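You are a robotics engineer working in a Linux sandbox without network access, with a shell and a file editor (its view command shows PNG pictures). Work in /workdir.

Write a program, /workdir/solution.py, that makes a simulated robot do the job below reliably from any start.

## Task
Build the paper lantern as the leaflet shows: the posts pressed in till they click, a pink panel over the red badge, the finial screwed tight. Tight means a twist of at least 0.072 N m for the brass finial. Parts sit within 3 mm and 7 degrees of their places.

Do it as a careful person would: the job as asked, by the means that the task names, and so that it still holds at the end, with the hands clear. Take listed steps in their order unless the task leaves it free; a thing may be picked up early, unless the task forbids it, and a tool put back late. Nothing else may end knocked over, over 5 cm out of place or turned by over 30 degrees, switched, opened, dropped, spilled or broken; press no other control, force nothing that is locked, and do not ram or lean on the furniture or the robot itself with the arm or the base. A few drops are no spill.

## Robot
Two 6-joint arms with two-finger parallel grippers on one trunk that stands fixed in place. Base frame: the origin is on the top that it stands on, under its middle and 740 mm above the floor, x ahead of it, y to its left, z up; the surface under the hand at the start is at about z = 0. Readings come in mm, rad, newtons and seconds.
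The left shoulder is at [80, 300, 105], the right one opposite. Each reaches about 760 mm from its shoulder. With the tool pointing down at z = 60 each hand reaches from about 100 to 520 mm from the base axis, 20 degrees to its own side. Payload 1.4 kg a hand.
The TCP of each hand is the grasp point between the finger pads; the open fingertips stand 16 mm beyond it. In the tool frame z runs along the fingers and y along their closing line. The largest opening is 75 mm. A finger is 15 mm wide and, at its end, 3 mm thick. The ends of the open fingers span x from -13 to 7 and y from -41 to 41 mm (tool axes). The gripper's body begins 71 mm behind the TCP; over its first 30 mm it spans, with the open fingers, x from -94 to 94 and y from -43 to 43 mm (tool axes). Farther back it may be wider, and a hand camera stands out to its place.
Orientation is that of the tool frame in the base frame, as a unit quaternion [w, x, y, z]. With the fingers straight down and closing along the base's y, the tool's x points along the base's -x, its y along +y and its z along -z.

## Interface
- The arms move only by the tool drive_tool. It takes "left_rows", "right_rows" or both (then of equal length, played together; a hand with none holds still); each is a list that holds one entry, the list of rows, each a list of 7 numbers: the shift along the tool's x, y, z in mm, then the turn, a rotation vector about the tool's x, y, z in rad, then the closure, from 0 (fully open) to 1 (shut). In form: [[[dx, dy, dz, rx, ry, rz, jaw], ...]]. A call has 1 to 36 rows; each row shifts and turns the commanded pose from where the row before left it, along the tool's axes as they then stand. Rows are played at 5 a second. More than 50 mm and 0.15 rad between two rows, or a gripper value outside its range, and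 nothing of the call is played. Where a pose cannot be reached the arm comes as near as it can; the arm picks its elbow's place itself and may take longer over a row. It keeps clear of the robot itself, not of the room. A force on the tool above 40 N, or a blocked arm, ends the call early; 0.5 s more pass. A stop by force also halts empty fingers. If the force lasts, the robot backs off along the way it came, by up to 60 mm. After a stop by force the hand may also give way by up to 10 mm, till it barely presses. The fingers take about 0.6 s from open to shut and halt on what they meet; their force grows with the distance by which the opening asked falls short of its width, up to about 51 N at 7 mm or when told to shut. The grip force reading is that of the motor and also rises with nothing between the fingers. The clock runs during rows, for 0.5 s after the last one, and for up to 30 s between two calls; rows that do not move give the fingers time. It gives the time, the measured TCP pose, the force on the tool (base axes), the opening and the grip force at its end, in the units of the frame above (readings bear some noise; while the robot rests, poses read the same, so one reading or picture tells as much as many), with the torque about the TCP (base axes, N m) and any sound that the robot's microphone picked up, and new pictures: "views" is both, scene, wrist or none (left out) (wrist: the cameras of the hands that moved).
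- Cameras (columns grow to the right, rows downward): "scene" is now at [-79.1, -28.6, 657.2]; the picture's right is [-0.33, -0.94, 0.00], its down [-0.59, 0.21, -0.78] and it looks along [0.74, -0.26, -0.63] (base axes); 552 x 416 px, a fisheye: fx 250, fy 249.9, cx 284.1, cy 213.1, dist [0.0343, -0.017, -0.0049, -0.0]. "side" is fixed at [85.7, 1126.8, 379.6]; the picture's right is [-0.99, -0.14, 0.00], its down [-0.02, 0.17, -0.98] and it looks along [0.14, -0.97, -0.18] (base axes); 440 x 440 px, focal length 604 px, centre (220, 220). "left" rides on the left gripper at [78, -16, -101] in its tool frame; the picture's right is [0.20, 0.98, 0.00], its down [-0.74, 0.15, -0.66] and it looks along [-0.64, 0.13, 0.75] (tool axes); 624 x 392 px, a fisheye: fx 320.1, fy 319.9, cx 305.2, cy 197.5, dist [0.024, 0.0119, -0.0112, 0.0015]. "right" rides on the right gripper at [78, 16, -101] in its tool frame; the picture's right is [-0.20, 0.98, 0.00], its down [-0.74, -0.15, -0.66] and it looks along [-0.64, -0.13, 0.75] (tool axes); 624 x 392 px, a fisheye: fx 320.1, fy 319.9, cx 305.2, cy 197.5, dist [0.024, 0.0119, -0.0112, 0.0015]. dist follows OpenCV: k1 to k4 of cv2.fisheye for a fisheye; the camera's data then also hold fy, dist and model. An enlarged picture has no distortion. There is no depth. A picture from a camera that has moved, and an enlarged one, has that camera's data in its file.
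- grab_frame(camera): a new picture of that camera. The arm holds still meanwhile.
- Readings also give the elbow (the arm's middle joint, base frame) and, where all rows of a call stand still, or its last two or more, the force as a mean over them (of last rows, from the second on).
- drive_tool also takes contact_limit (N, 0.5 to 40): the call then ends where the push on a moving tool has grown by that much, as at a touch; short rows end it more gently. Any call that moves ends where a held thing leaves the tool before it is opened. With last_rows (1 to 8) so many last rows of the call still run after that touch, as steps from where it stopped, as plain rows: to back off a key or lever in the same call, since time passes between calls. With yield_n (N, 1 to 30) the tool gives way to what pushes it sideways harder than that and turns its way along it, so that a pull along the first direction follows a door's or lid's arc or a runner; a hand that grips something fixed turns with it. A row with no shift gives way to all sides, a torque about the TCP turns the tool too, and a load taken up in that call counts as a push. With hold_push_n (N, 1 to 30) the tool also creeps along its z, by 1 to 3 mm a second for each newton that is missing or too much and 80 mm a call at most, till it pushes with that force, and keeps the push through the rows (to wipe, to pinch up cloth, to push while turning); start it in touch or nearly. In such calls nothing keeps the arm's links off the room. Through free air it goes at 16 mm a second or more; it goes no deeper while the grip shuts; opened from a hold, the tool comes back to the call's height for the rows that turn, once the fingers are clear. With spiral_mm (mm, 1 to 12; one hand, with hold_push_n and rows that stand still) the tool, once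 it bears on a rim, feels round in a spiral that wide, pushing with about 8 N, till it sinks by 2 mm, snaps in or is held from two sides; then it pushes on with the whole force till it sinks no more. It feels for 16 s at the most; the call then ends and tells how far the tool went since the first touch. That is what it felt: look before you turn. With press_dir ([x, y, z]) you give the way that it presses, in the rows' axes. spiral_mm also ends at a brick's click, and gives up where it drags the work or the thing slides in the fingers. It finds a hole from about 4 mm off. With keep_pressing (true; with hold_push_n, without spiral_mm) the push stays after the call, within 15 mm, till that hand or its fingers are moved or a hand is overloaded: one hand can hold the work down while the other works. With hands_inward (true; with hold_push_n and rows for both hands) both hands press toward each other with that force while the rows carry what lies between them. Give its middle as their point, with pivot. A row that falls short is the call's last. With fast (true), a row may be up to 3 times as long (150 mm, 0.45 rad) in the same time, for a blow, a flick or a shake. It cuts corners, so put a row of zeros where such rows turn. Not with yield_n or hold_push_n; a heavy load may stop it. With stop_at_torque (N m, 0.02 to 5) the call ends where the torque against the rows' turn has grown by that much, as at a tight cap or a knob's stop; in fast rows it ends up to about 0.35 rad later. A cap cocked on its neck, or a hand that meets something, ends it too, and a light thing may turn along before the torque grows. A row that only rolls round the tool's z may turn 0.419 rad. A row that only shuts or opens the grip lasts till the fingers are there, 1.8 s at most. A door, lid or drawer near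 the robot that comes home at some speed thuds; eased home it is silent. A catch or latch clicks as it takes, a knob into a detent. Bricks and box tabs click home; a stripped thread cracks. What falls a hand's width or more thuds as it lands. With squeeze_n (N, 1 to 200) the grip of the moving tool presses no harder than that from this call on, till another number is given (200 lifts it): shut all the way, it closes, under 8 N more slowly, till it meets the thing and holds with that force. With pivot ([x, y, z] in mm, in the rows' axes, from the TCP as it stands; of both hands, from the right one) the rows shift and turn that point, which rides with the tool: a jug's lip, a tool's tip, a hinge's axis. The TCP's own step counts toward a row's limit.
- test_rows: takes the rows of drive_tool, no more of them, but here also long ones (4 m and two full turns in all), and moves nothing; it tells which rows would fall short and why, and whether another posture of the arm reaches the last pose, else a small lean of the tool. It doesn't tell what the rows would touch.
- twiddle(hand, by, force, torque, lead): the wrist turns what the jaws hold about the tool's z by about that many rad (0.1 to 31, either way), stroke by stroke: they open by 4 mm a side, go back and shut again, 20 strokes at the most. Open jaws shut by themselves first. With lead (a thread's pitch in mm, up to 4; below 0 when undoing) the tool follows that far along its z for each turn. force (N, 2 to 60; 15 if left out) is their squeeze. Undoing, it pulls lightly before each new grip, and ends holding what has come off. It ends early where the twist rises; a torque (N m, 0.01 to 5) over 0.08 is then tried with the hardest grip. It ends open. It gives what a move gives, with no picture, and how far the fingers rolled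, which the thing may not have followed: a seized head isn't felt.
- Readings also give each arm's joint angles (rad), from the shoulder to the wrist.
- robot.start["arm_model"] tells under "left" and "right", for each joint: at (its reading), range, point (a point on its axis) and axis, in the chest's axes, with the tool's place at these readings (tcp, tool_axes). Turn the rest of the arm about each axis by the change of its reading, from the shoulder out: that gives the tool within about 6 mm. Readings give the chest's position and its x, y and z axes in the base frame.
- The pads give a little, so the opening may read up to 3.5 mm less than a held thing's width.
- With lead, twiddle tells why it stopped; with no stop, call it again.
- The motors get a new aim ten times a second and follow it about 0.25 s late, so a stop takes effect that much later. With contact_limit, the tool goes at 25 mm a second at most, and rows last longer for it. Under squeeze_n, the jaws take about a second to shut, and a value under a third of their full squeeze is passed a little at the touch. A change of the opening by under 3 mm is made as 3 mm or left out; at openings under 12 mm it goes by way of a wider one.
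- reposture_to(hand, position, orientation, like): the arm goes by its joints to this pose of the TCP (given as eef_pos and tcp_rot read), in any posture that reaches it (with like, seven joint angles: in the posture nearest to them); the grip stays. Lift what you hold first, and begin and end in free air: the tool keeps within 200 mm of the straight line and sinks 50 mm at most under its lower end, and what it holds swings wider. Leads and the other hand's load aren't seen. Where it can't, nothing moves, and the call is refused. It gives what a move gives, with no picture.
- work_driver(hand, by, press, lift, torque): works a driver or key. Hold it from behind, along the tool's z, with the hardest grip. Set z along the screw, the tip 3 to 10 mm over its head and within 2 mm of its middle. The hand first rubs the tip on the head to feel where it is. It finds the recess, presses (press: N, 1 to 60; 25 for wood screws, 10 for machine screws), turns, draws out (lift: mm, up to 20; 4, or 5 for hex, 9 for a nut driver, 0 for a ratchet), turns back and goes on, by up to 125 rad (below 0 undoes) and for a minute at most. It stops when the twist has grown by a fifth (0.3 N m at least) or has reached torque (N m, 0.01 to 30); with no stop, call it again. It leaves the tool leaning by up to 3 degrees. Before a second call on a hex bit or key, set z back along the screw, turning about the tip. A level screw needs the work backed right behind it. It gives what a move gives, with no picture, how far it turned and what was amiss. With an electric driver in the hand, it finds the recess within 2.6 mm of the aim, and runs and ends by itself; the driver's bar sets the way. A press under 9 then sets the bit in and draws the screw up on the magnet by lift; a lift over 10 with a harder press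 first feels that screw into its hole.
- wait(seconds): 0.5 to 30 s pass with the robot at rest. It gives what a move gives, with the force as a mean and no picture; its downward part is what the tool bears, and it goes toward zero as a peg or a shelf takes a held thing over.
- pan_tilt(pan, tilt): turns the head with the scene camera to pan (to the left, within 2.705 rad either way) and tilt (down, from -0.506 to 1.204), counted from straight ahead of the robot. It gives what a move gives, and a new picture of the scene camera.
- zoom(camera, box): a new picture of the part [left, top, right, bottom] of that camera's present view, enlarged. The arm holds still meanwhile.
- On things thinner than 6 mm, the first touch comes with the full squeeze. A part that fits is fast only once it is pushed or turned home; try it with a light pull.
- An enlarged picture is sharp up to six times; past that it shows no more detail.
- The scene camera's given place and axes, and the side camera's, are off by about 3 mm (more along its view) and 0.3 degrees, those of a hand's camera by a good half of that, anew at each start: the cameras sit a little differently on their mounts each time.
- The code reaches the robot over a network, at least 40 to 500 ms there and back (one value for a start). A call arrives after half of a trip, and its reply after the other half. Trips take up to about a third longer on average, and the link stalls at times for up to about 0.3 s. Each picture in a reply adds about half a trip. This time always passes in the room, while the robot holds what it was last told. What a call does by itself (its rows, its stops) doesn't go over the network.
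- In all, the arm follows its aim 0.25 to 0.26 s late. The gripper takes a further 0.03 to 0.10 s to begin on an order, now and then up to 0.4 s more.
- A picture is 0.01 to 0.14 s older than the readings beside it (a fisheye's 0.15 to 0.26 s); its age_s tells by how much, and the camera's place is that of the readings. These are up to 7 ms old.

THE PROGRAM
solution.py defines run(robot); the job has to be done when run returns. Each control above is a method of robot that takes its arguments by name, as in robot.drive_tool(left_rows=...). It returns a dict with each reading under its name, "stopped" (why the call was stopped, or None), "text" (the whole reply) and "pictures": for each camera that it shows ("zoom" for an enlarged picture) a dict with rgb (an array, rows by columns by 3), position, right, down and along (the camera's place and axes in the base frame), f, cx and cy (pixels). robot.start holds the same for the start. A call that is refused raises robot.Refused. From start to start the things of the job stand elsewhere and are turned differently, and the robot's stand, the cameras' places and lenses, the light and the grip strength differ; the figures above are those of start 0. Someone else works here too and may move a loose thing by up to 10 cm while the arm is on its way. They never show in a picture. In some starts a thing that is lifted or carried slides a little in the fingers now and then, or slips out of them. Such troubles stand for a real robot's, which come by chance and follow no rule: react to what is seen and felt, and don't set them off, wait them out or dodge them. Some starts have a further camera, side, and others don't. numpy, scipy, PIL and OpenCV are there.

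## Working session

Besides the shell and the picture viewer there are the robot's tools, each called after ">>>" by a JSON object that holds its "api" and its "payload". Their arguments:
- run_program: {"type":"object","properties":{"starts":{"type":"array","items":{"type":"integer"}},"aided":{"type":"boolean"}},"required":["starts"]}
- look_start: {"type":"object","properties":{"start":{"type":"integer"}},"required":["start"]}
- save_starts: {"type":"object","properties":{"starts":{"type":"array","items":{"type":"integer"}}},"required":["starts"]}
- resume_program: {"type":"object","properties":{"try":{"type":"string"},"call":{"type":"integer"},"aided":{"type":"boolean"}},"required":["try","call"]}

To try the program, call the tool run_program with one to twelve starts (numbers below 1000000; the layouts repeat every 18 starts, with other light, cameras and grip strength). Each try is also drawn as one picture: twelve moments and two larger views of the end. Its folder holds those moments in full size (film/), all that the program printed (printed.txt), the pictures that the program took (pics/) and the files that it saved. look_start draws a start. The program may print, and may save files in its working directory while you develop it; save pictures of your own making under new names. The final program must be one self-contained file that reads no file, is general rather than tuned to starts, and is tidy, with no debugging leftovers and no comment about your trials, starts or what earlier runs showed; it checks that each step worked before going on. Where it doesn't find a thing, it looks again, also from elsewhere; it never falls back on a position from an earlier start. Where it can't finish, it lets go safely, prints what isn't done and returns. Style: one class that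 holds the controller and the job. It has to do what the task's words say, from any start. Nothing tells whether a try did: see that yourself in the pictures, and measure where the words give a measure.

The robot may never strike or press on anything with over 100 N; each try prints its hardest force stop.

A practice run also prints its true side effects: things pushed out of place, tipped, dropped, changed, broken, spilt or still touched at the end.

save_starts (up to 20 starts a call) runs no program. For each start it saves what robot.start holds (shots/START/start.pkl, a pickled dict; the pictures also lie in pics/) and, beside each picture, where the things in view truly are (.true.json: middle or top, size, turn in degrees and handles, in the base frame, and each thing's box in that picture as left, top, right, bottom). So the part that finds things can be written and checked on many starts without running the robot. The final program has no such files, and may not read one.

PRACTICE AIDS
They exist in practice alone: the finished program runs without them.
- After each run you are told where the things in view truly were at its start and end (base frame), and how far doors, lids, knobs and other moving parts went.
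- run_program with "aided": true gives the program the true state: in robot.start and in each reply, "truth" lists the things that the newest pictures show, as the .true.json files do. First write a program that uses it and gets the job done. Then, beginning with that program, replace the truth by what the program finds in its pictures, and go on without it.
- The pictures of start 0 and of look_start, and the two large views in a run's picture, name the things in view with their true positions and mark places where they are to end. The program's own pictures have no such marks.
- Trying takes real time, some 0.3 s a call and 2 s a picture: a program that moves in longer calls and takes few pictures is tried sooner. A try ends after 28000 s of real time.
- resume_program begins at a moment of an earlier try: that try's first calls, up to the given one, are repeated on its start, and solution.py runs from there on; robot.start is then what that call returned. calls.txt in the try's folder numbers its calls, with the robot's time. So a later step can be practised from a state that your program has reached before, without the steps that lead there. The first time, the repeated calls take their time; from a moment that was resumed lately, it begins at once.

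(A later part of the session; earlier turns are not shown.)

View /workdir/tmp/a.png

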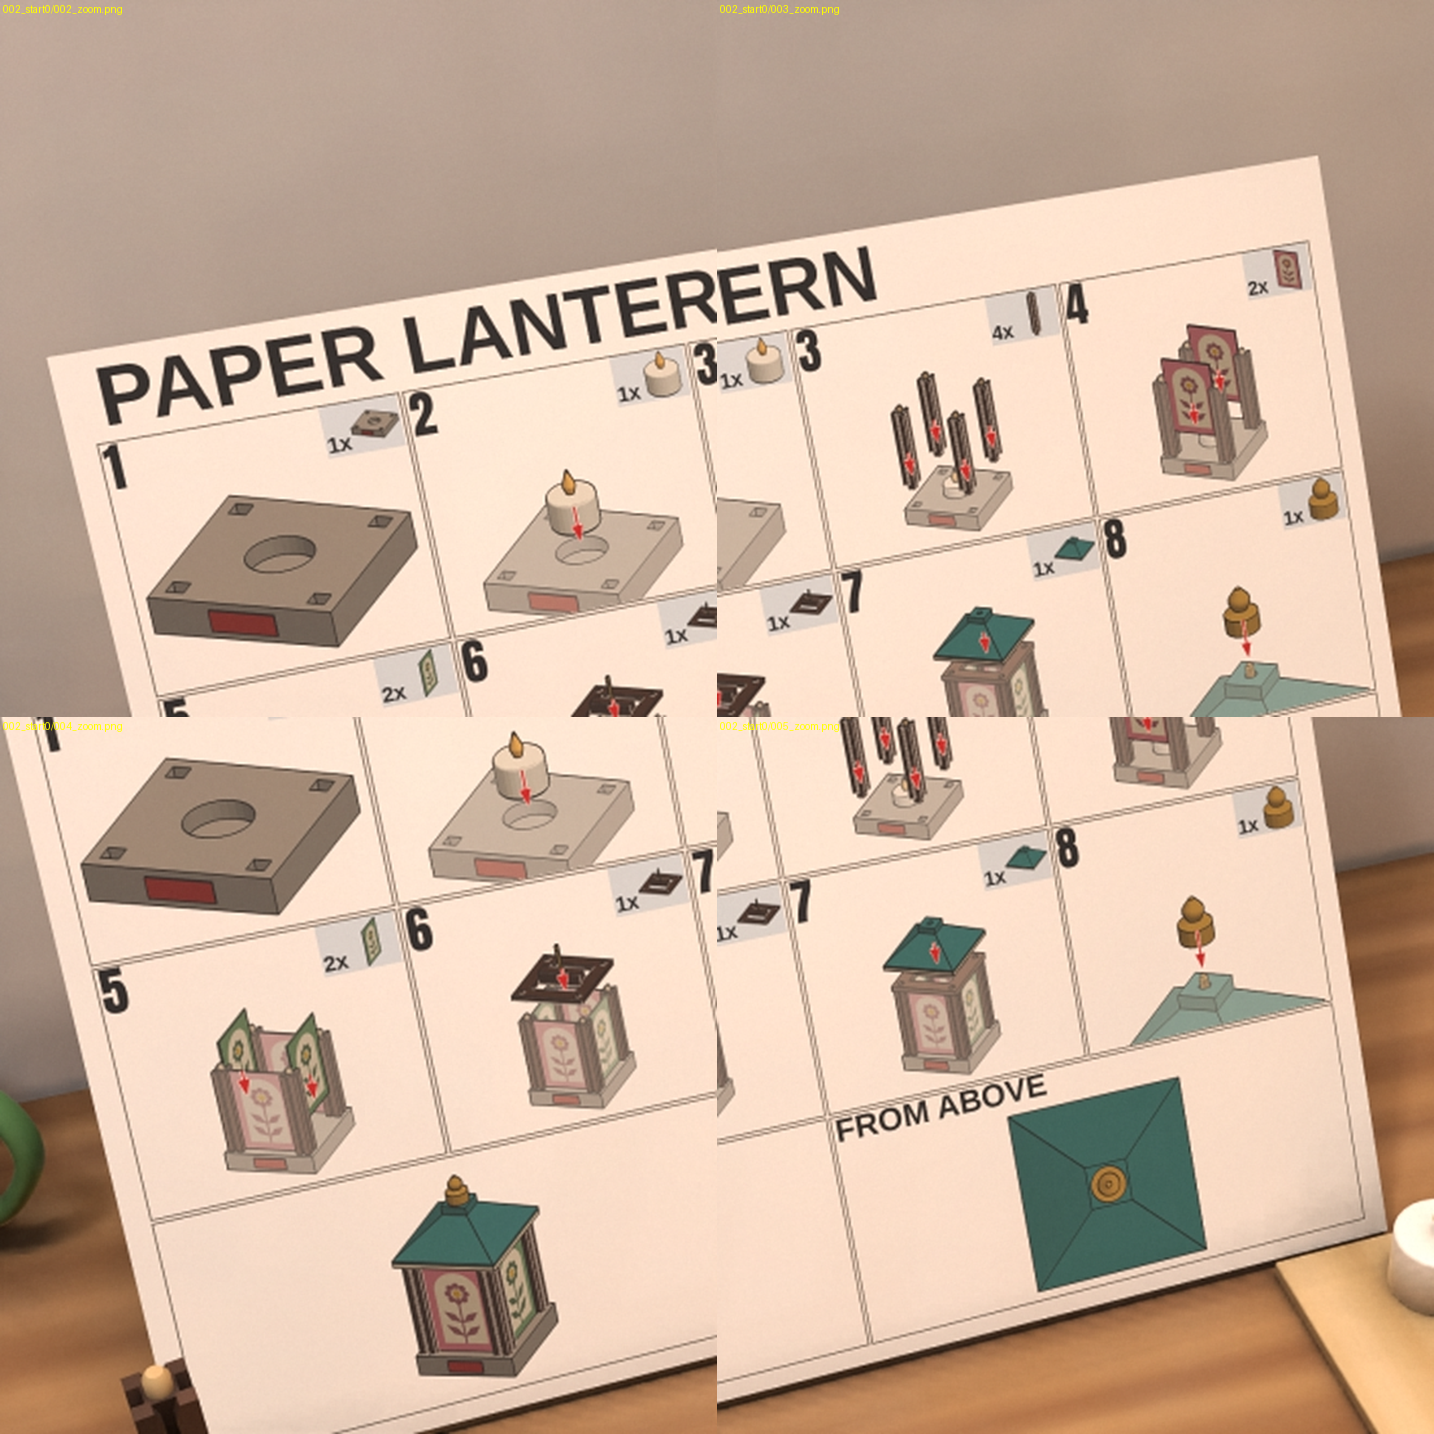

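View /workdir/tmp/b.png

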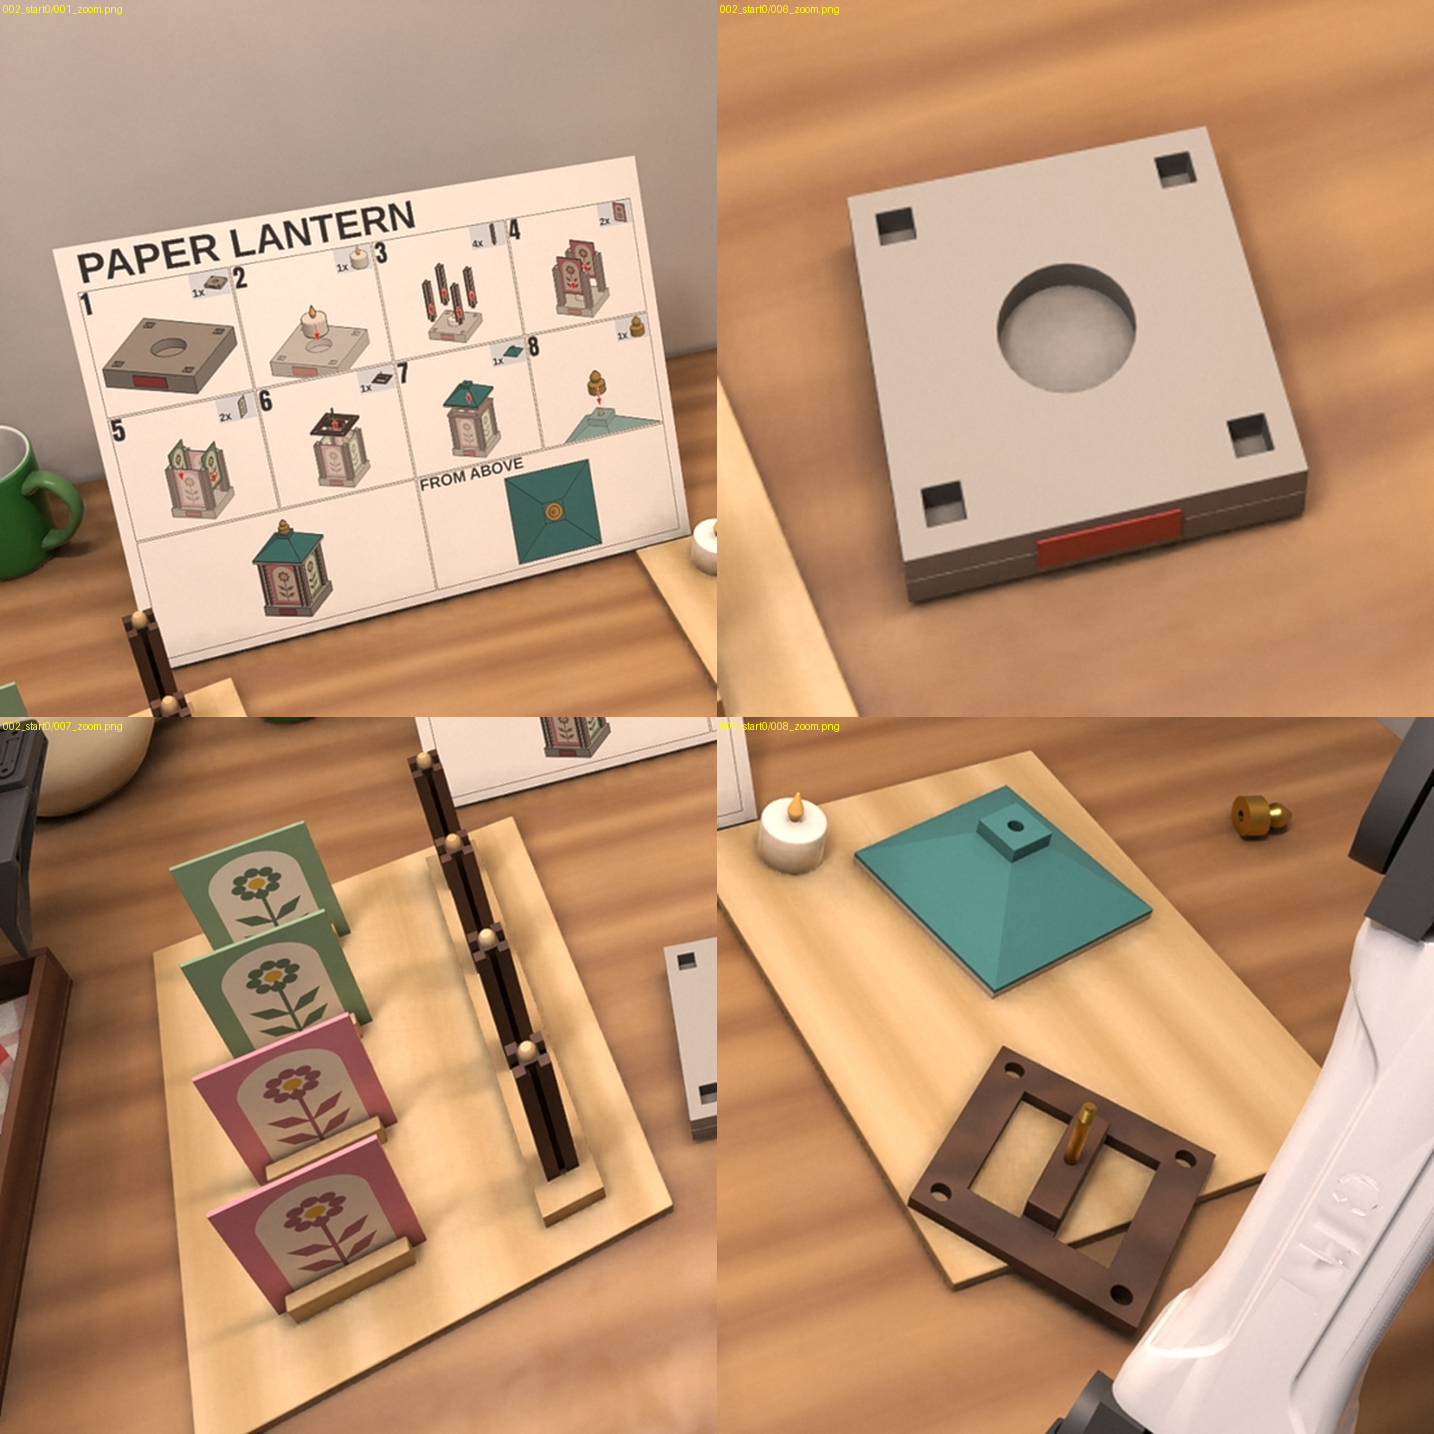

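```bash
cd /workdir; ls shots/0 shots/0/pics; python3 - <<'EOF'
import pickle,json,glob
import numpy as np
from PIL import Image
for s in range(18):
    d=pickle.load(open(f'shots/{s}/start.pkl','rb'))
    th={}
    for f in sorted(glob.glob(f'shots/{s}/pics/*.true.json')):
        for t in json.load(open(f))['things']:
            th[(t['name'],tuple(t.get('centre',[])))]=t
    print('=====',s,d['left_eef_pos'],d['right_eef_pos'],d['head pan, tilt'],d['pictures']['scene']['position'],list(d['pictures']),d['chest position'], d['arm_model']['left']['point'][0],d['arm_model']['right']['point'][0])
    for t in th.values():
        print('   ',t['name'].replace('lantern ',''),[int(v) for v in t.get('centre')],[int(v) for v in t.get('size',[])],t.get('yaw'),t.get('tilt'),end=';')
    print()
EOF
```

```text
shots/0:
pics
start.pkl

shots/0/pics:
000_left.json
000_left.png
000_left.true.json
000_right.json
000_right.png
000_right.true.json
000_scene.json
000_scene.png
000_scene.true.json
000_side.json
000_side.png
000_side.true.json
===== 0 [399.0, 294.5, 115.1] [189.5, -629.7, 117.5] [-0.339, 0.675] [-79.1 -28.6 657.2] ['scene', 'right', 'left', 'side'] [-0.1, 0.0, 105.1] [60.0, 300.0, -40.9] [60.0, -300.0, -40.9]
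    base [268, -136, 13] [112, 113, 26] -97.0 0;    panel [210, 110, 63] [75, 2, 110] -82.0 2;    panel [349, 130, 63] [75, 2, 110] -82.0 2;    panel [280, 120, 63] [75, 2, 110] -82.0 2;    panel [418, 141, 63] [75, 2, 110] -82.0 2;    battery tea light [474, -384, 32] [38, 38, 47] -89.0 0;    top frame [232, -405, 39] [108, 108, 62] -56.0 0;    roof [407, -483, 34] [117, 117, 51] -170.0 0;    post [225, -1, 77] [18, 18, 129] -82.0 0;    post [294, 9, 77] [18, 18, 129] -82.0 0;    post [363, 19, 77] [18, 18, 129] -82.0 0;    post [433, 30, 77] [18, 18, 129] -82.0 0;    brass finial [403, -665, 12] [24, 24, 30] -108.0 90;    tea towel [326, 367, 21] [] None None;    linen tray [325, 365, 20] [180, 250, 40] -90.0 0;    teapot lid [646, 297, 129] [86, 86, 40] -70.0 0;
===== 1 [391.5, 294.2, 116.5] [398.1, -294.8, 120.2] [-0.105, 0.777] [-78.8  -8.5 648.7] ['scene', 'right', 'left', 'side'] [0.1, 0.0, 104.9] [60.0, 300.0, -40.9] [60.0, -300.0, -40.9]
    base [309, -114, 13] [112, 113, 26] -90.0 0;    panel [220, 161, 63] [75, 2, 110] -89.0 2;    panel [360, 164, 63] [75, 2, 110] -89.0 2;    panel [290, 162, 63] [75, 2, 110] -89.0 2;    panel [430, 166, 63] [75, 2, 110] -89.0 2;    battery tea light [274, -531, 29] [38, 38, 47] 160.0 24;    top frame [230, -364, 39] [108, 108, 62] 148.0 0;    roof [405, -341, 34] [117, 117, 51] 95.0 0;    post [220, 49, 77] [18, 18, 129] -89.0 0;    post [290, 50, 77] [18, 18, 129] -89.0 0;    post [360, 52, 77] [18, 18, 129] -89.0 0;    post [430, 54, 77] [18, 18, 129] -89.0 0;    brass finial [76, -508, 12] [24, 24, 30] -29.0 90;    roof board [355, -400, 4] [240, 300, 8] -90.0 0;    tea towel [326, 417, 21] [] None None;    linen tray [325, 415, 20] [180, 250, 40] -90.0 0;
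===== 2 [391.1, 294.8, 120.2] [398.7, -295.1, 121.3] [-0.298, 0.84] [-84.8 -23.2 643.7] ['scene', 'right', 'left', 'side'] [-0.2, -0.1, 105.0] [60.0, 300.0, -40.9] [60.0, -300.0, -40.9]
    base [267, -99, 13] [112, 113, 26] -89.0 0;    panel [239, 197, 63] [75, 2, 110] -92.0 2;    panel [379, 191, 63] [75, 2, 110] -92.0 2;    panel [309, 194, 63] [75, 2, 110] -92.0 2;    panel [448, 189, 63] [75, 2, 110] -92.0 2;    battery tea light [289, -569, 24] [38, 38, 47] 51.0 0;    top frame [254, -338, 39] [108, 108, 62] -79.0 0;    roof [430, -355, 34] [117, 117, 51] -90.0 0;    post [232, 85, 77] [18, 18, 129] -92.0 0;    post [302, 82, 77] [18, 18, 129] -92.0 0;    post [372, 80, 77] [18, 18, 129] -92.0 0;    post [442, 77, 77] [18, 18, 129] -92.0 0;    brass finial [387, -565, 12] [24, 24, 30] 151.0 90;    roof board [355, -400, 4] [240, 300, 8] -90.0 0;    tea towel [326, 417, 21] [] None None;    linen tray [325, 415, 20] [180, 250, 40] -90.0 0;
===== 3 [188.1, 628.7, 127.1] [397.2, -295.0, 122.3] [0.274, 0.761] [-80.7  22.2 650. ] ['scene', 'right', 'left', 'side'] [-0.2, -0.1, 104.9] [60.0, 300.0, -40.9] [60.0, -300.0, -40.9]
    base [307, 212, 13] [112, 113, 26] -92.0 0;    panel [229, 543, 63] [75, 2, 110] -102.0 2;    panel [366, 514, 63] [75, 2, 110] -102.0 2;    panel [297, 529, 63] [75, 2, 110] -102.0 2;    panel [434, 500, 63] [75, 2, 110] -102.0 2;    battery tea light [321, -237, 24] [38, 38, 47] -76.0 0;    top frame [159, -18, 36] [108, 108, 62] -71.0 4;    roof [430, -5, 34] [117, 117, 51] -90.0 0;    post [204, 434, 77] [18, 18, 129] -102.0 0;    post [272, 420, 77] [18, 18, 129] -102.0 0;    post [341, 405, 77] [18, 18, 129] -102.0 0;    post [409, 391, 77] [18, 18, 129] -102.0 0;    brass finial [423, -215, 12] [24, 24, 30] 34.0 90;    tea towel [326, 767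, 21] [] None None;    post board [321, 483, 13] [240, 300, 26] -102.0 0;    linen tray [325, 765, 20] [180, 250, 40] -90.0 0;
===== 4 [395.1, 295.3, 115.9] [400.9, -294.0, 120.4] [-0.363, 0.857] [-87.3 -27.6 642.3] ['scene', 'right', 'left', 'side'] [0.1, 0.1, 105.1] [60.0, 300.0, -40.9] [60.0, -300.0, -40.9]
    base [277, -168, 13] [112, 113, 26] -82.0 0;    panel [234, 116, 63] [75, 2, 110] -96.0 2;    panel [373, 102, 63] [75, 2, 110] -96.0 2;    panel [304, 109, 63] [75, 2, 110] -96.0 2;    panel [443, 95, 63] [75, 2, 110] -96.0 2;    battery tea light [349, -667, 24] [38, 38, 47] -109.0 0;    top frame [199, -443, 39] [108, 108, 62] -47.0 6;    roof [430, -405, 34] [117, 117, 51] -90.0 0;    post [221, 5, 77] [18, 18, 129] -96.0 0;    post [291, -2, 77] [18, 18, 129] -96.0 0;    post [360, -9, 77] [18, 18, 129] -96.0 0;    post [430, -16, 77] [18, 18, 129] -96.0 0;    brass finial [293, -565, 20] [24, 24, 30] -74.0 90;    tea towel [326, 367, 21] [] None None;    linen tray [325, 365, 20] [180, 250, 40] -90.0 0;    roof board [355, -450, 4] [240, 300, 8] -90.0 0;
===== 5 [191.6, 628.1, 123.1] [396.6, -295.3, 122.7] [0.264, 0.773] [-80.9  21.3 649.1] ['scene', 'right', 'left', 'side'] [-0.0, -0.1, 105.1] [60.0, 300.0, -40.9] [60.0, -300.0, -40.9]
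    base [317, 249, 13] [112, 113, 26] -88.0 0;    panel [240, 504, 63] [75, 2, 110] -89.0 2;    panel [380, 507, 63] [75, 2, 110] -89.0 2;    panel [310, 506, 63] [75, 2, 110] -89.0 2;    panel [450, 508, 63] [75, 2, 110] -89.0 2;    battery tea light [461, -183, 28] [38, 38, 47] -59.0 21;    top frame [170, -24, 36] [108, 108, 62] -93.0 5;    roof [346, 1, 34] [117, 117, 51] 157.0 0;    post [241, 392, 77] [18, 18, 129] -89.0 0;    post [311, 393, 77] [18, 18, 129] -89.0 0;    post [381, 395, 77] [18, 18, 129] -89.0 0;    post [451, 396, 77] [18, 18, 129] -89.0 0;    brass finial [492, -121, 20] [24, 24, 30] -132.0 90;    tea towel [326, 767, 21] [] None None;    linen tray [325, 765, 20] [180, 250, 40] -90.0 0;    lid [630, -290, 88] [202, 202, 34] -86.0 0;
===== 6 [399.0, 294.4, 107.5] [398.8, -295.0, 120.7] [-0.569, 0.944] [-98.3 -39.4 635.7] ['scene', 'right', 'left', 'side'] [0.1, 0.1, 105.0] [60.0, 300.0, -40.9] [60.0, -300.0, -40.9]
    base [272, -164, 13] [112, 113, 26] -75.0 0;    panel [213, 137, 63] [75, 2, 110] -91.0 2;    panel [353, 135, 63] [75, 2, 110] -91.0 2;    panel [283, 136, 63] [75, 2, 110] -91.0 2;    panel [423, 134, 63] [75, 2, 110] -91.0 2;    battery tea light [194, -542, 29] [38, 38, 47] -82.0 25;    top frame [272, -405, 39] [108, 108, 62] -90.0 0;    roof [492, -490, 34] [117, 117, 51] 126.0 0;    post [210, 25, 77] [18, 18, 129] -91.0 0;    post [280, 24, 77] [18, 18, 129] -91.0 0;    post [350, 23, 77] [18, 18, 129] -91.0 0;    post [420, 22, 77] [18, 18, 129] -91.0 0;    brass finial [287, -567, 20] [24, 24, 30] 85.0 90;    tea towel [326, 367, 21] [] None None;    linen tray [325, 365, 20] [180, 250, 40] -90.0 0;    roof board [355, -450, 4] [240, 300, 8] -90.0 0;
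===== 7 [399.1, 295.1, 109.4] [397.9, -295.1, 120.8] [-0.291, 1.0] [-93.3 -20.  631.7] ['scene', 'right', 'left', 'side'] [-0.1, -0.1, 104.9] [60.0, 300.0, -40.9] [60.0, -300.0, -40.9]
    base [278, -99, 13] [112, 113, 26] -76.0 0;    panel [212, 168, 63] [75, 2, 110] -84.0 2;    panel [351, 184, 63] [75, 2, 110] -84.0 2;    panel [281, 176, 63] [75, 2, 110] -84.0 2;    panel [420, 192, 63] [75, 2, 110] -84.0 2;    battery tea light [131, -489, 24] [38, 38, 47] 157.0 0;    top frame [264, -347, 39] [108, 108, 62] 71.0 0;    roof [430, -355, 34] [117, 117, 51] -90.0 0;    post [222, 57, 77] [18, 18, 129] -84.0 0;    post [292, 65, 77] [18, 18, 129] -84.0 0;    post [362, 72, 77] [18, 18, 129] -84.0 0;    post [431, 80, 77] [18, 18, 129] -84.0 0;    brass finial [394, -558, 12] [24, 24, 30] 85.0 90;    roof board [355, -400, 4] [240, 300, 8] -90.0 0;    tea towel [326, 417, 21] [] None None;    linen tray [325, 415, 20] [180, 250, 40] -90.0 0;
===== 8 [188.4, 627.9, 126.7] [394.5, -294.5, 125.5] [0.469, 0.841] [-89.9  35.6 643.5] ['scene', 'right', 'left', 'side'] [0.0, 0.1, 105.0] [60.0, 300.0, -40.9] [60.0, -300.0, -40.9]
    base [313, 245, 13] [112, 113, 26] -62.0 0;    panel [237, 507, 63] [75, 2, 110] -84.0 2;    panel [376, 521, 63] [75, 2, 110] -84.0 2;    panel [307, 514, 63] [75, 2, 110] -84.0 2;    panel [446, 527, 63] [75, 2, 110] -85.0 2;    battery tea light [345, -254, 24] [38, 38, 47] -9.0 0;    top frame [159, -10, 36] [108, 108, 62] -68.0 4;    roof [460, -99, 34] [117, 117, 51] 90.0 0;    post [246, 395, 77] [18, 18, 129] -84.0 0;    post [316, 402, 77] [18, 18, 129] -85.0 0;    post [385, 409, 77] [18, 18, 129] -84.0 0;    post [455, 416, 77] [18, 18, 129] -84.0 0;    brass finial [362, -160, 20] [24, 24, 30] -3.0 90;    tea towel [326, 767, 21] [] None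 None;    linen tray [325, 765, 20] [180, 250, 40] -90.0 0;    lid [630, -290, 88] [202, 202, 34] -86.0 0;
===== 9 [186.1, 625.0, 112.0] [398.5, -294.7, 120.8] [0.202, 0.635] [-74.4  17.5 660.8] ['scene', 'right', 'left', 'side'] [-0.1, 0.0, 105.1] [60.0, 300.0, -40.9] [60.0, -300.0, -40.9]
    base [289, 228, 13] [112, 113, 26] -109.0 0;    panel [226, 521, 63] [75, 2, 110] -88.0 2;    panel [366, 525, 63] [75, 2, 110] -88.0 2;    panel [296, 523, 63] [75, 2, 110] -88.0 2;    panel [436, 527, 63] [75, 2, 110] -88.0 2;    battery tea light [393, -152, 32] [38, 38, 47] -55.0 0;    top frame [272, -5, 39] [108, 108, 62] -90.0 0;    roof [430, -5, 34] [117, 117, 51] -90.0 0;    post [228, 409, 77] [18, 18, 129] -88.0 0;    post [298, 411, 77] [18, 18, 129] -88.0 0;    post [368, 413, 77] [18, 18, 129] -88.0 0;    post [438, 415, 77] [18, 18, 129] -88.0 0;    brass finial [347, -228, 12] [24, 24, 30] 21.0 90;    tea towel [326, 767, 21] [] None None;    linen tray [325, 765, 20] [180, 250, 40] -90.0 0;    lid [630, -290, 88] [202, 202, 34] -86.0 0;
===== 10 [400.8, 294.7, 126.8] [395.5, -294.6, 126.6] [-0.361, 0.922] [-90.5 -26.3 637.4] ['scene', 'right', 'left', 'side'] [0.0, 0.1, 104.9] [60.0, 300.0, -40.9] [60.0, -300.0, -40.9]
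    base [316, -50, 13] [112, 113, 26] -96.0 0;    panel [236, 231, 63] [75, 2, 110] -92.0 2;    panel [376, 226, 63] [75, 2, 110] -92.0 2;    panel [307, 229, 63] [75, 2, 110] -92.0 4;    panel [446, 224, 63] [75, 2, 110] -92.0 2;    battery tea light [357, -490, 27] [38, 38, 47] -178.0 14;    top frame [206, -320, 39] [108, 108, 62] 87.0 0;    roof [430, -305, 34] [117, 117, 51] -90.0 0;    post [230, 120, 77] [18, 18, 129] -92.0 0;    post [300, 117, 77] [18, 18, 129] -92.0 0;    post [370, 114, 77] [18, 18, 129] -92.0 0;    post [440, 112, 77] [18, 18, 129] -92.0 0;    brass finial [218, -511, 12] [24, 24, 30] -150.0 90;    roof board [355, -350, 4] [240, 300, 8] -90.0 0;    post board [337, 188, 13] [240, 300, 26] -92.0 0;    tea towel [326, 467, 21] [] None None;
===== 11 [391.3, 295.2, 118.0] [398.2, -294.8, 120.9] [-0.141, 0.648] [-74.  -12.2 659.6] ['scene', 'right', 'left', 'side'] [-0.0, -0.0, 104.9] [60.0, 300.0, -40.9] [60.0, -300.0, -40.9]
    base [305, -133, 13] [112, 113, 26] -115.0 0;    panel [221, 173, 63] [75, 2, 110] -93.0 2;    panel [361, 166, 63] [75, 2, 110] -93.0 2;    panel [291, 170, 63] [75, 2, 110] -93.0 2;    panel [431, 162, 63] [75, 2, 110] -93.0 2;    battery tea light [291, -501, 32] [38, 38, 47] -80.0 0;    top frame [253, -363, 39] [108, 108, 62] -112.0 0;    roof [430, -355, 34] [117, 117, 51] -90.0 0;    post [213, 62, 77] [18, 18, 129] -93.0 0;    post [283, 58, 77] [18, 18, 129] -93.0 0;    post [353, 54, 77] [18, 18, 129] -93.0 0;    post [423, 50, 77] [18, 18, 129] -93.0 0;    brass finial [368, -506, 20] [24, 24, 30] -38.0 90;    roof board [355, -400, 4] [240, 300, 8] -90.0 0;    tea towel [326, 417, 21] [] None None;    linen tray [325, 415, 20] [180, 250, 40] -90.0 0;
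===== 12 [397.0, 293.8, 115.9] [398.5, -294.6, 120.4] [-0.658, 1.061] [-108.   -40.1  627.6] ['scene', 'right', 'left', 'side'] [-0.1, -0.0, 104.8] [60.0, 300.0, -40.9] [60.0, -300.0, -40.9]
    base [263, -133, 13] [112, 113, 26] -101.0 0;    panel [214, 198, 63] [75, 2, 110] -94.0 2;    panel [354, 188, 63] [75, 2, 110] -94.0 2;    panel [284, 193, 63] [75, 2, 110] -94.0 2;    panel [423, 183, 63] [75, 2, 110] -94.0 2;    battery tea light [384, -492, 32] [38, 38, 47] 84.0 0;    top frame [187, -453, 37] [108, 108, 62] -70.0 5;    roof [430, -355, 34] [117, 117, 51] -90.0 0;    post [204, 86, 77] [18, 18, 129] -94.0 0;    post [274, 81, 77] [18, 18, 129] -94.0 0;    post [344, 76, 77] [18, 18, 129] -94.0 0;    post [413, 71, 77] [18, 18, 129] -94.0 0;    brass finial [335, -590, 12] [24, 24, 30] 16.0 90;    roof board [355, -400, 4] [240, 300, 8] -90.0 0;    tea towel [326, 417, 21] [] None None;    linen tray [325, 415, 20] [180, 250, 40] -90.0 0;
===== 13 [397.6, 295.2, 114.5] [399.7, -294.6, 120.0] [-0.372, 0.834] [-86.5 -28.8 644.1] ['scene', 'right', 'left', 'side'] [-0.2, 0.0, 105.1] [60.0, 300.0, -40.9] [60.0, -300.0, -40.9]
    base [315, -158, 13] [112, 113, 26] -98.0 0;    panel [212, 115, 63] [75, 2, 110] -80.0 2;    panel [350, 138, 63] [75, 2, 110] -80.0 2;    panel [281, 127, 63] [75, 2, 110] -80.0 2;    panel [419, 150, 63] [75, 2, 110] -80.0 2;    battery tea light [367, -588, 27] [38, 38, 47] 118.0 16;    top frame [232, -421, 39] [108, 108, 62] 178.0 0;    roof [430, -405, 34] [117, 117, 51] -90.0 0;    post [229, 4, 77] [18, 18, 129] -80.0 0;    post [298, 16, 77] [18, 18, 129] -80.0 0;    post [367, 28, 77] [18, 18, 129] -80.0 0;    post [436, 39, 77] [18, 18, 129] -80.0 0;    brass finial [123, -528, 12] [24, 24, 30] -34.0 90;    tea towel [326, 367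, 21] [] None None;    linen tray [325, 365, 20] [180, 250, 40] -90.0 0;    roof board [355, -450, 4] [240, 300, 8] -90.0 0;
===== 14 [396.5, 294.8, 115.7] [398.3, -294.3, 121.0] [-0.398, 0.85] [-87.8 -30.3 643. ] ['scene', 'right', 'left', 'side'] [-0.1, 0.0, 105.1] [60.0, 300.0, -40.9] [60.0, -300.0, -40.9]
    base [318, -149, 13] [112, 113, 26] -108.0 0;    panel [232, 151, 63] [75, 2, 110] -93.0 2;    panel [372, 144, 63] [75, 2, 110] -93.0 2;    panel [302, 147, 63] [75, 2, 110] -93.0 2;    panel [442, 140, 63] [75, 2, 110] -93.0 2;    battery tea light [342, -651, 24] [38, 38, 47] -30.0 0;    top frame [179, -476, 37] [108, 108, 62] 161.0 5;    roof [399, -467, 34] [117, 117, 51] 86.0 0;    post [225, 39, 77] [18, 18, 129] -93.0 0;    post [295, 36, 77] [18, 18, 129] -93.0 0;    post [365, 32, 77] [18, 18, 129] -93.0 0;    post [435, 29, 77] [18, 18, 129] -93.0 0;    brass finial [261, -631, 12] [24, 24, 30] -162.0 90;    tea towel [326, 367, 21] [] None None;    linen tray [325, 365, 20] [180, 250, 40] -90.0 0;    roof board [355, -450, 4] [240, 300, 8] -90.0 0;
===== 15 [397.8, 294.4, 126.4] [398.2, -294.4, 123.7] [-0.168, 1.196] [-104.6   -9.4  619.4] ['scene', 'right', 'left', 'side'] [0.3, -0.1, 104.8] [60.0, 300.0, -40.9] [60.0, -300.0, -40.9]
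    base [303, -81, 13] [112, 113, 26] -65.0 0;    panel [233, 200, 63] [75, 2, 110] -92.0 2;    panel [373, 196, 63] [75, 2, 110] -92.0 2;    panel [303, 198, 63] [75, 2, 110] -92.0 2;    panel [443, 194, 63] [75, 2, 110] -92.0 2;    battery tea light [188, -472, 28] [38, 38, 47] -19.0 16;    top frame [192, -339, 38] [108, 108, 62] 127.0 5;    roof [360, -375, 34] [117, 117, 51] -66.0 0;    post [228, 88, 77] [18, 18, 129] -92.0 0;    post [298, 86, 77] [18, 18, 129] -92.0 0;    post [368, 84, 77] [18, 18, 129] -92.0 0;    post [438, 82, 77] [18, 18, 129] -92.0 0;    brass finial [450, -498, 20] [24, 24, 30] 148.0 90;    roof board [355, -400, 4] [240, 300, 8] -90.0 0;    tea towel [326, 417, 21] [] None None;    linen tray [325, 415, 20] [180, 250, 40] -90.0 0;
===== 16 [399.6, 294.7, 105.6] [399.0, -295.3, 120.4] [-0.052, 0.59] [-71.4  -4.6 664.8] ['scene', 'right', 'left', 'side'] [-0.0, -0.1, 104.9] [60.0, 300.0, -40.9] [60.0, -300.0, -40.9]
    base [279, -136, 13] [112, 113, 26] -121.0 0;    panel [236, 178, 63] [75, 2, 110] -105.0 2;    panel [371, 142, 63] [75, 2, 110] -105.0 2;    panel [304, 160, 63] [75, 2, 110] -105.0 2;    panel [439, 123, 63] [75, 2, 110] -105.0 2;    battery tea light [472, -490, 32] [38, 38, 47] 178.0 0;    top frame [272, -355, 39] [108, 108, 62] -90.0 0;    roof [430, -355, 34] [117, 117, 51] -90.0 0;    post [205, 70, 77] [18, 18, 129] -105.0 0;    post [273, 52, 77] [18, 18, 129] -105.0 0;    post [340, 34, 77] [18, 18, 129] -105.0 0;    post [408, 16, 77] [18, 18, 129] -105.0 0;    brass finial [265, -571, 12] [24, 24, 30] -2.0 90;    roof board [355, -400, 4] [240, 300, 8] -90.0 0;    tea towel [326, 417, 21] [] None None;    linen tray [325, 415, 20] [180, 250, 40] -90.0 0;
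===== 17 [398.3, 294.4, 125.7] [397.6, -294.0, 125.9] [-0.072, 0.922] [-85.8  -5.3 637.4] ['scene', 'right', 'left', 'side'] [-0.0, 0.1, 105.0] [60.0, 300.0, -40.9] [60.0, -300.0, -40.9]
    base [269, -60, 13] [112, 113, 26] -128.0 0;    panel [231, 204, 63] [75, 2, 110] -90.0 2;    panel [371, 203, 63] [75, 2, 110] -90.0 2;    panel [301, 203, 63] [75, 2, 110] -90.0 2;    panel [441, 203, 63] [75, 2, 110] -90.0 2;    battery tea light [402, -486, 28] [38, 38, 47] -16.0 17;    top frame [246, -298, 39] [108, 108, 62] -17.0 0;    roof [416, -371, 34] [117, 117, 51] -175.0 0;    post [229, 92, 77] [18, 18, 129] -90.0 0;    post [299, 91, 77] [18, 18, 129] -90.0 0;    post [369, 91, 77] [18, 18, 129] -90.0 0;    post [439, 91, 77] [18, 18, 129] -90.0 0;    brass finial [204, -425, 14] [24, 24, 30] -156.0 81;    roof board [355, -350, 4] [240, 300, 8] -90.0 0;    post board [334, 163, 13] [240, 300, 26] -90.0 0;    tea towel [326, 467, 21] [] None None;
```

```bash
cd /workdir; python3 - <<'EOF'
import pickle
from PIL import Image,ImageDraw
for part in range(2):
    M=Image.new('RGB',(3*650,3*400))
    for k in range(9):
        s=part*9+k
        d=pickle.load(open(f'shots/{s}/start.pkl','rb'))
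        im=Image.fromarray(d['pictures']['scene']['rgb']).crop((40,125,512,416)).resize((650,400),Image.LANCZOS)
        ImageDraw.Draw(im).text((5,5),str(s),fill=(255,255,0))
        M.paste(im,((k%3)*650,(k//3)*400))
    M.save(f'tmp/all{part}.png')
EOF
```

```text
(no output)
```

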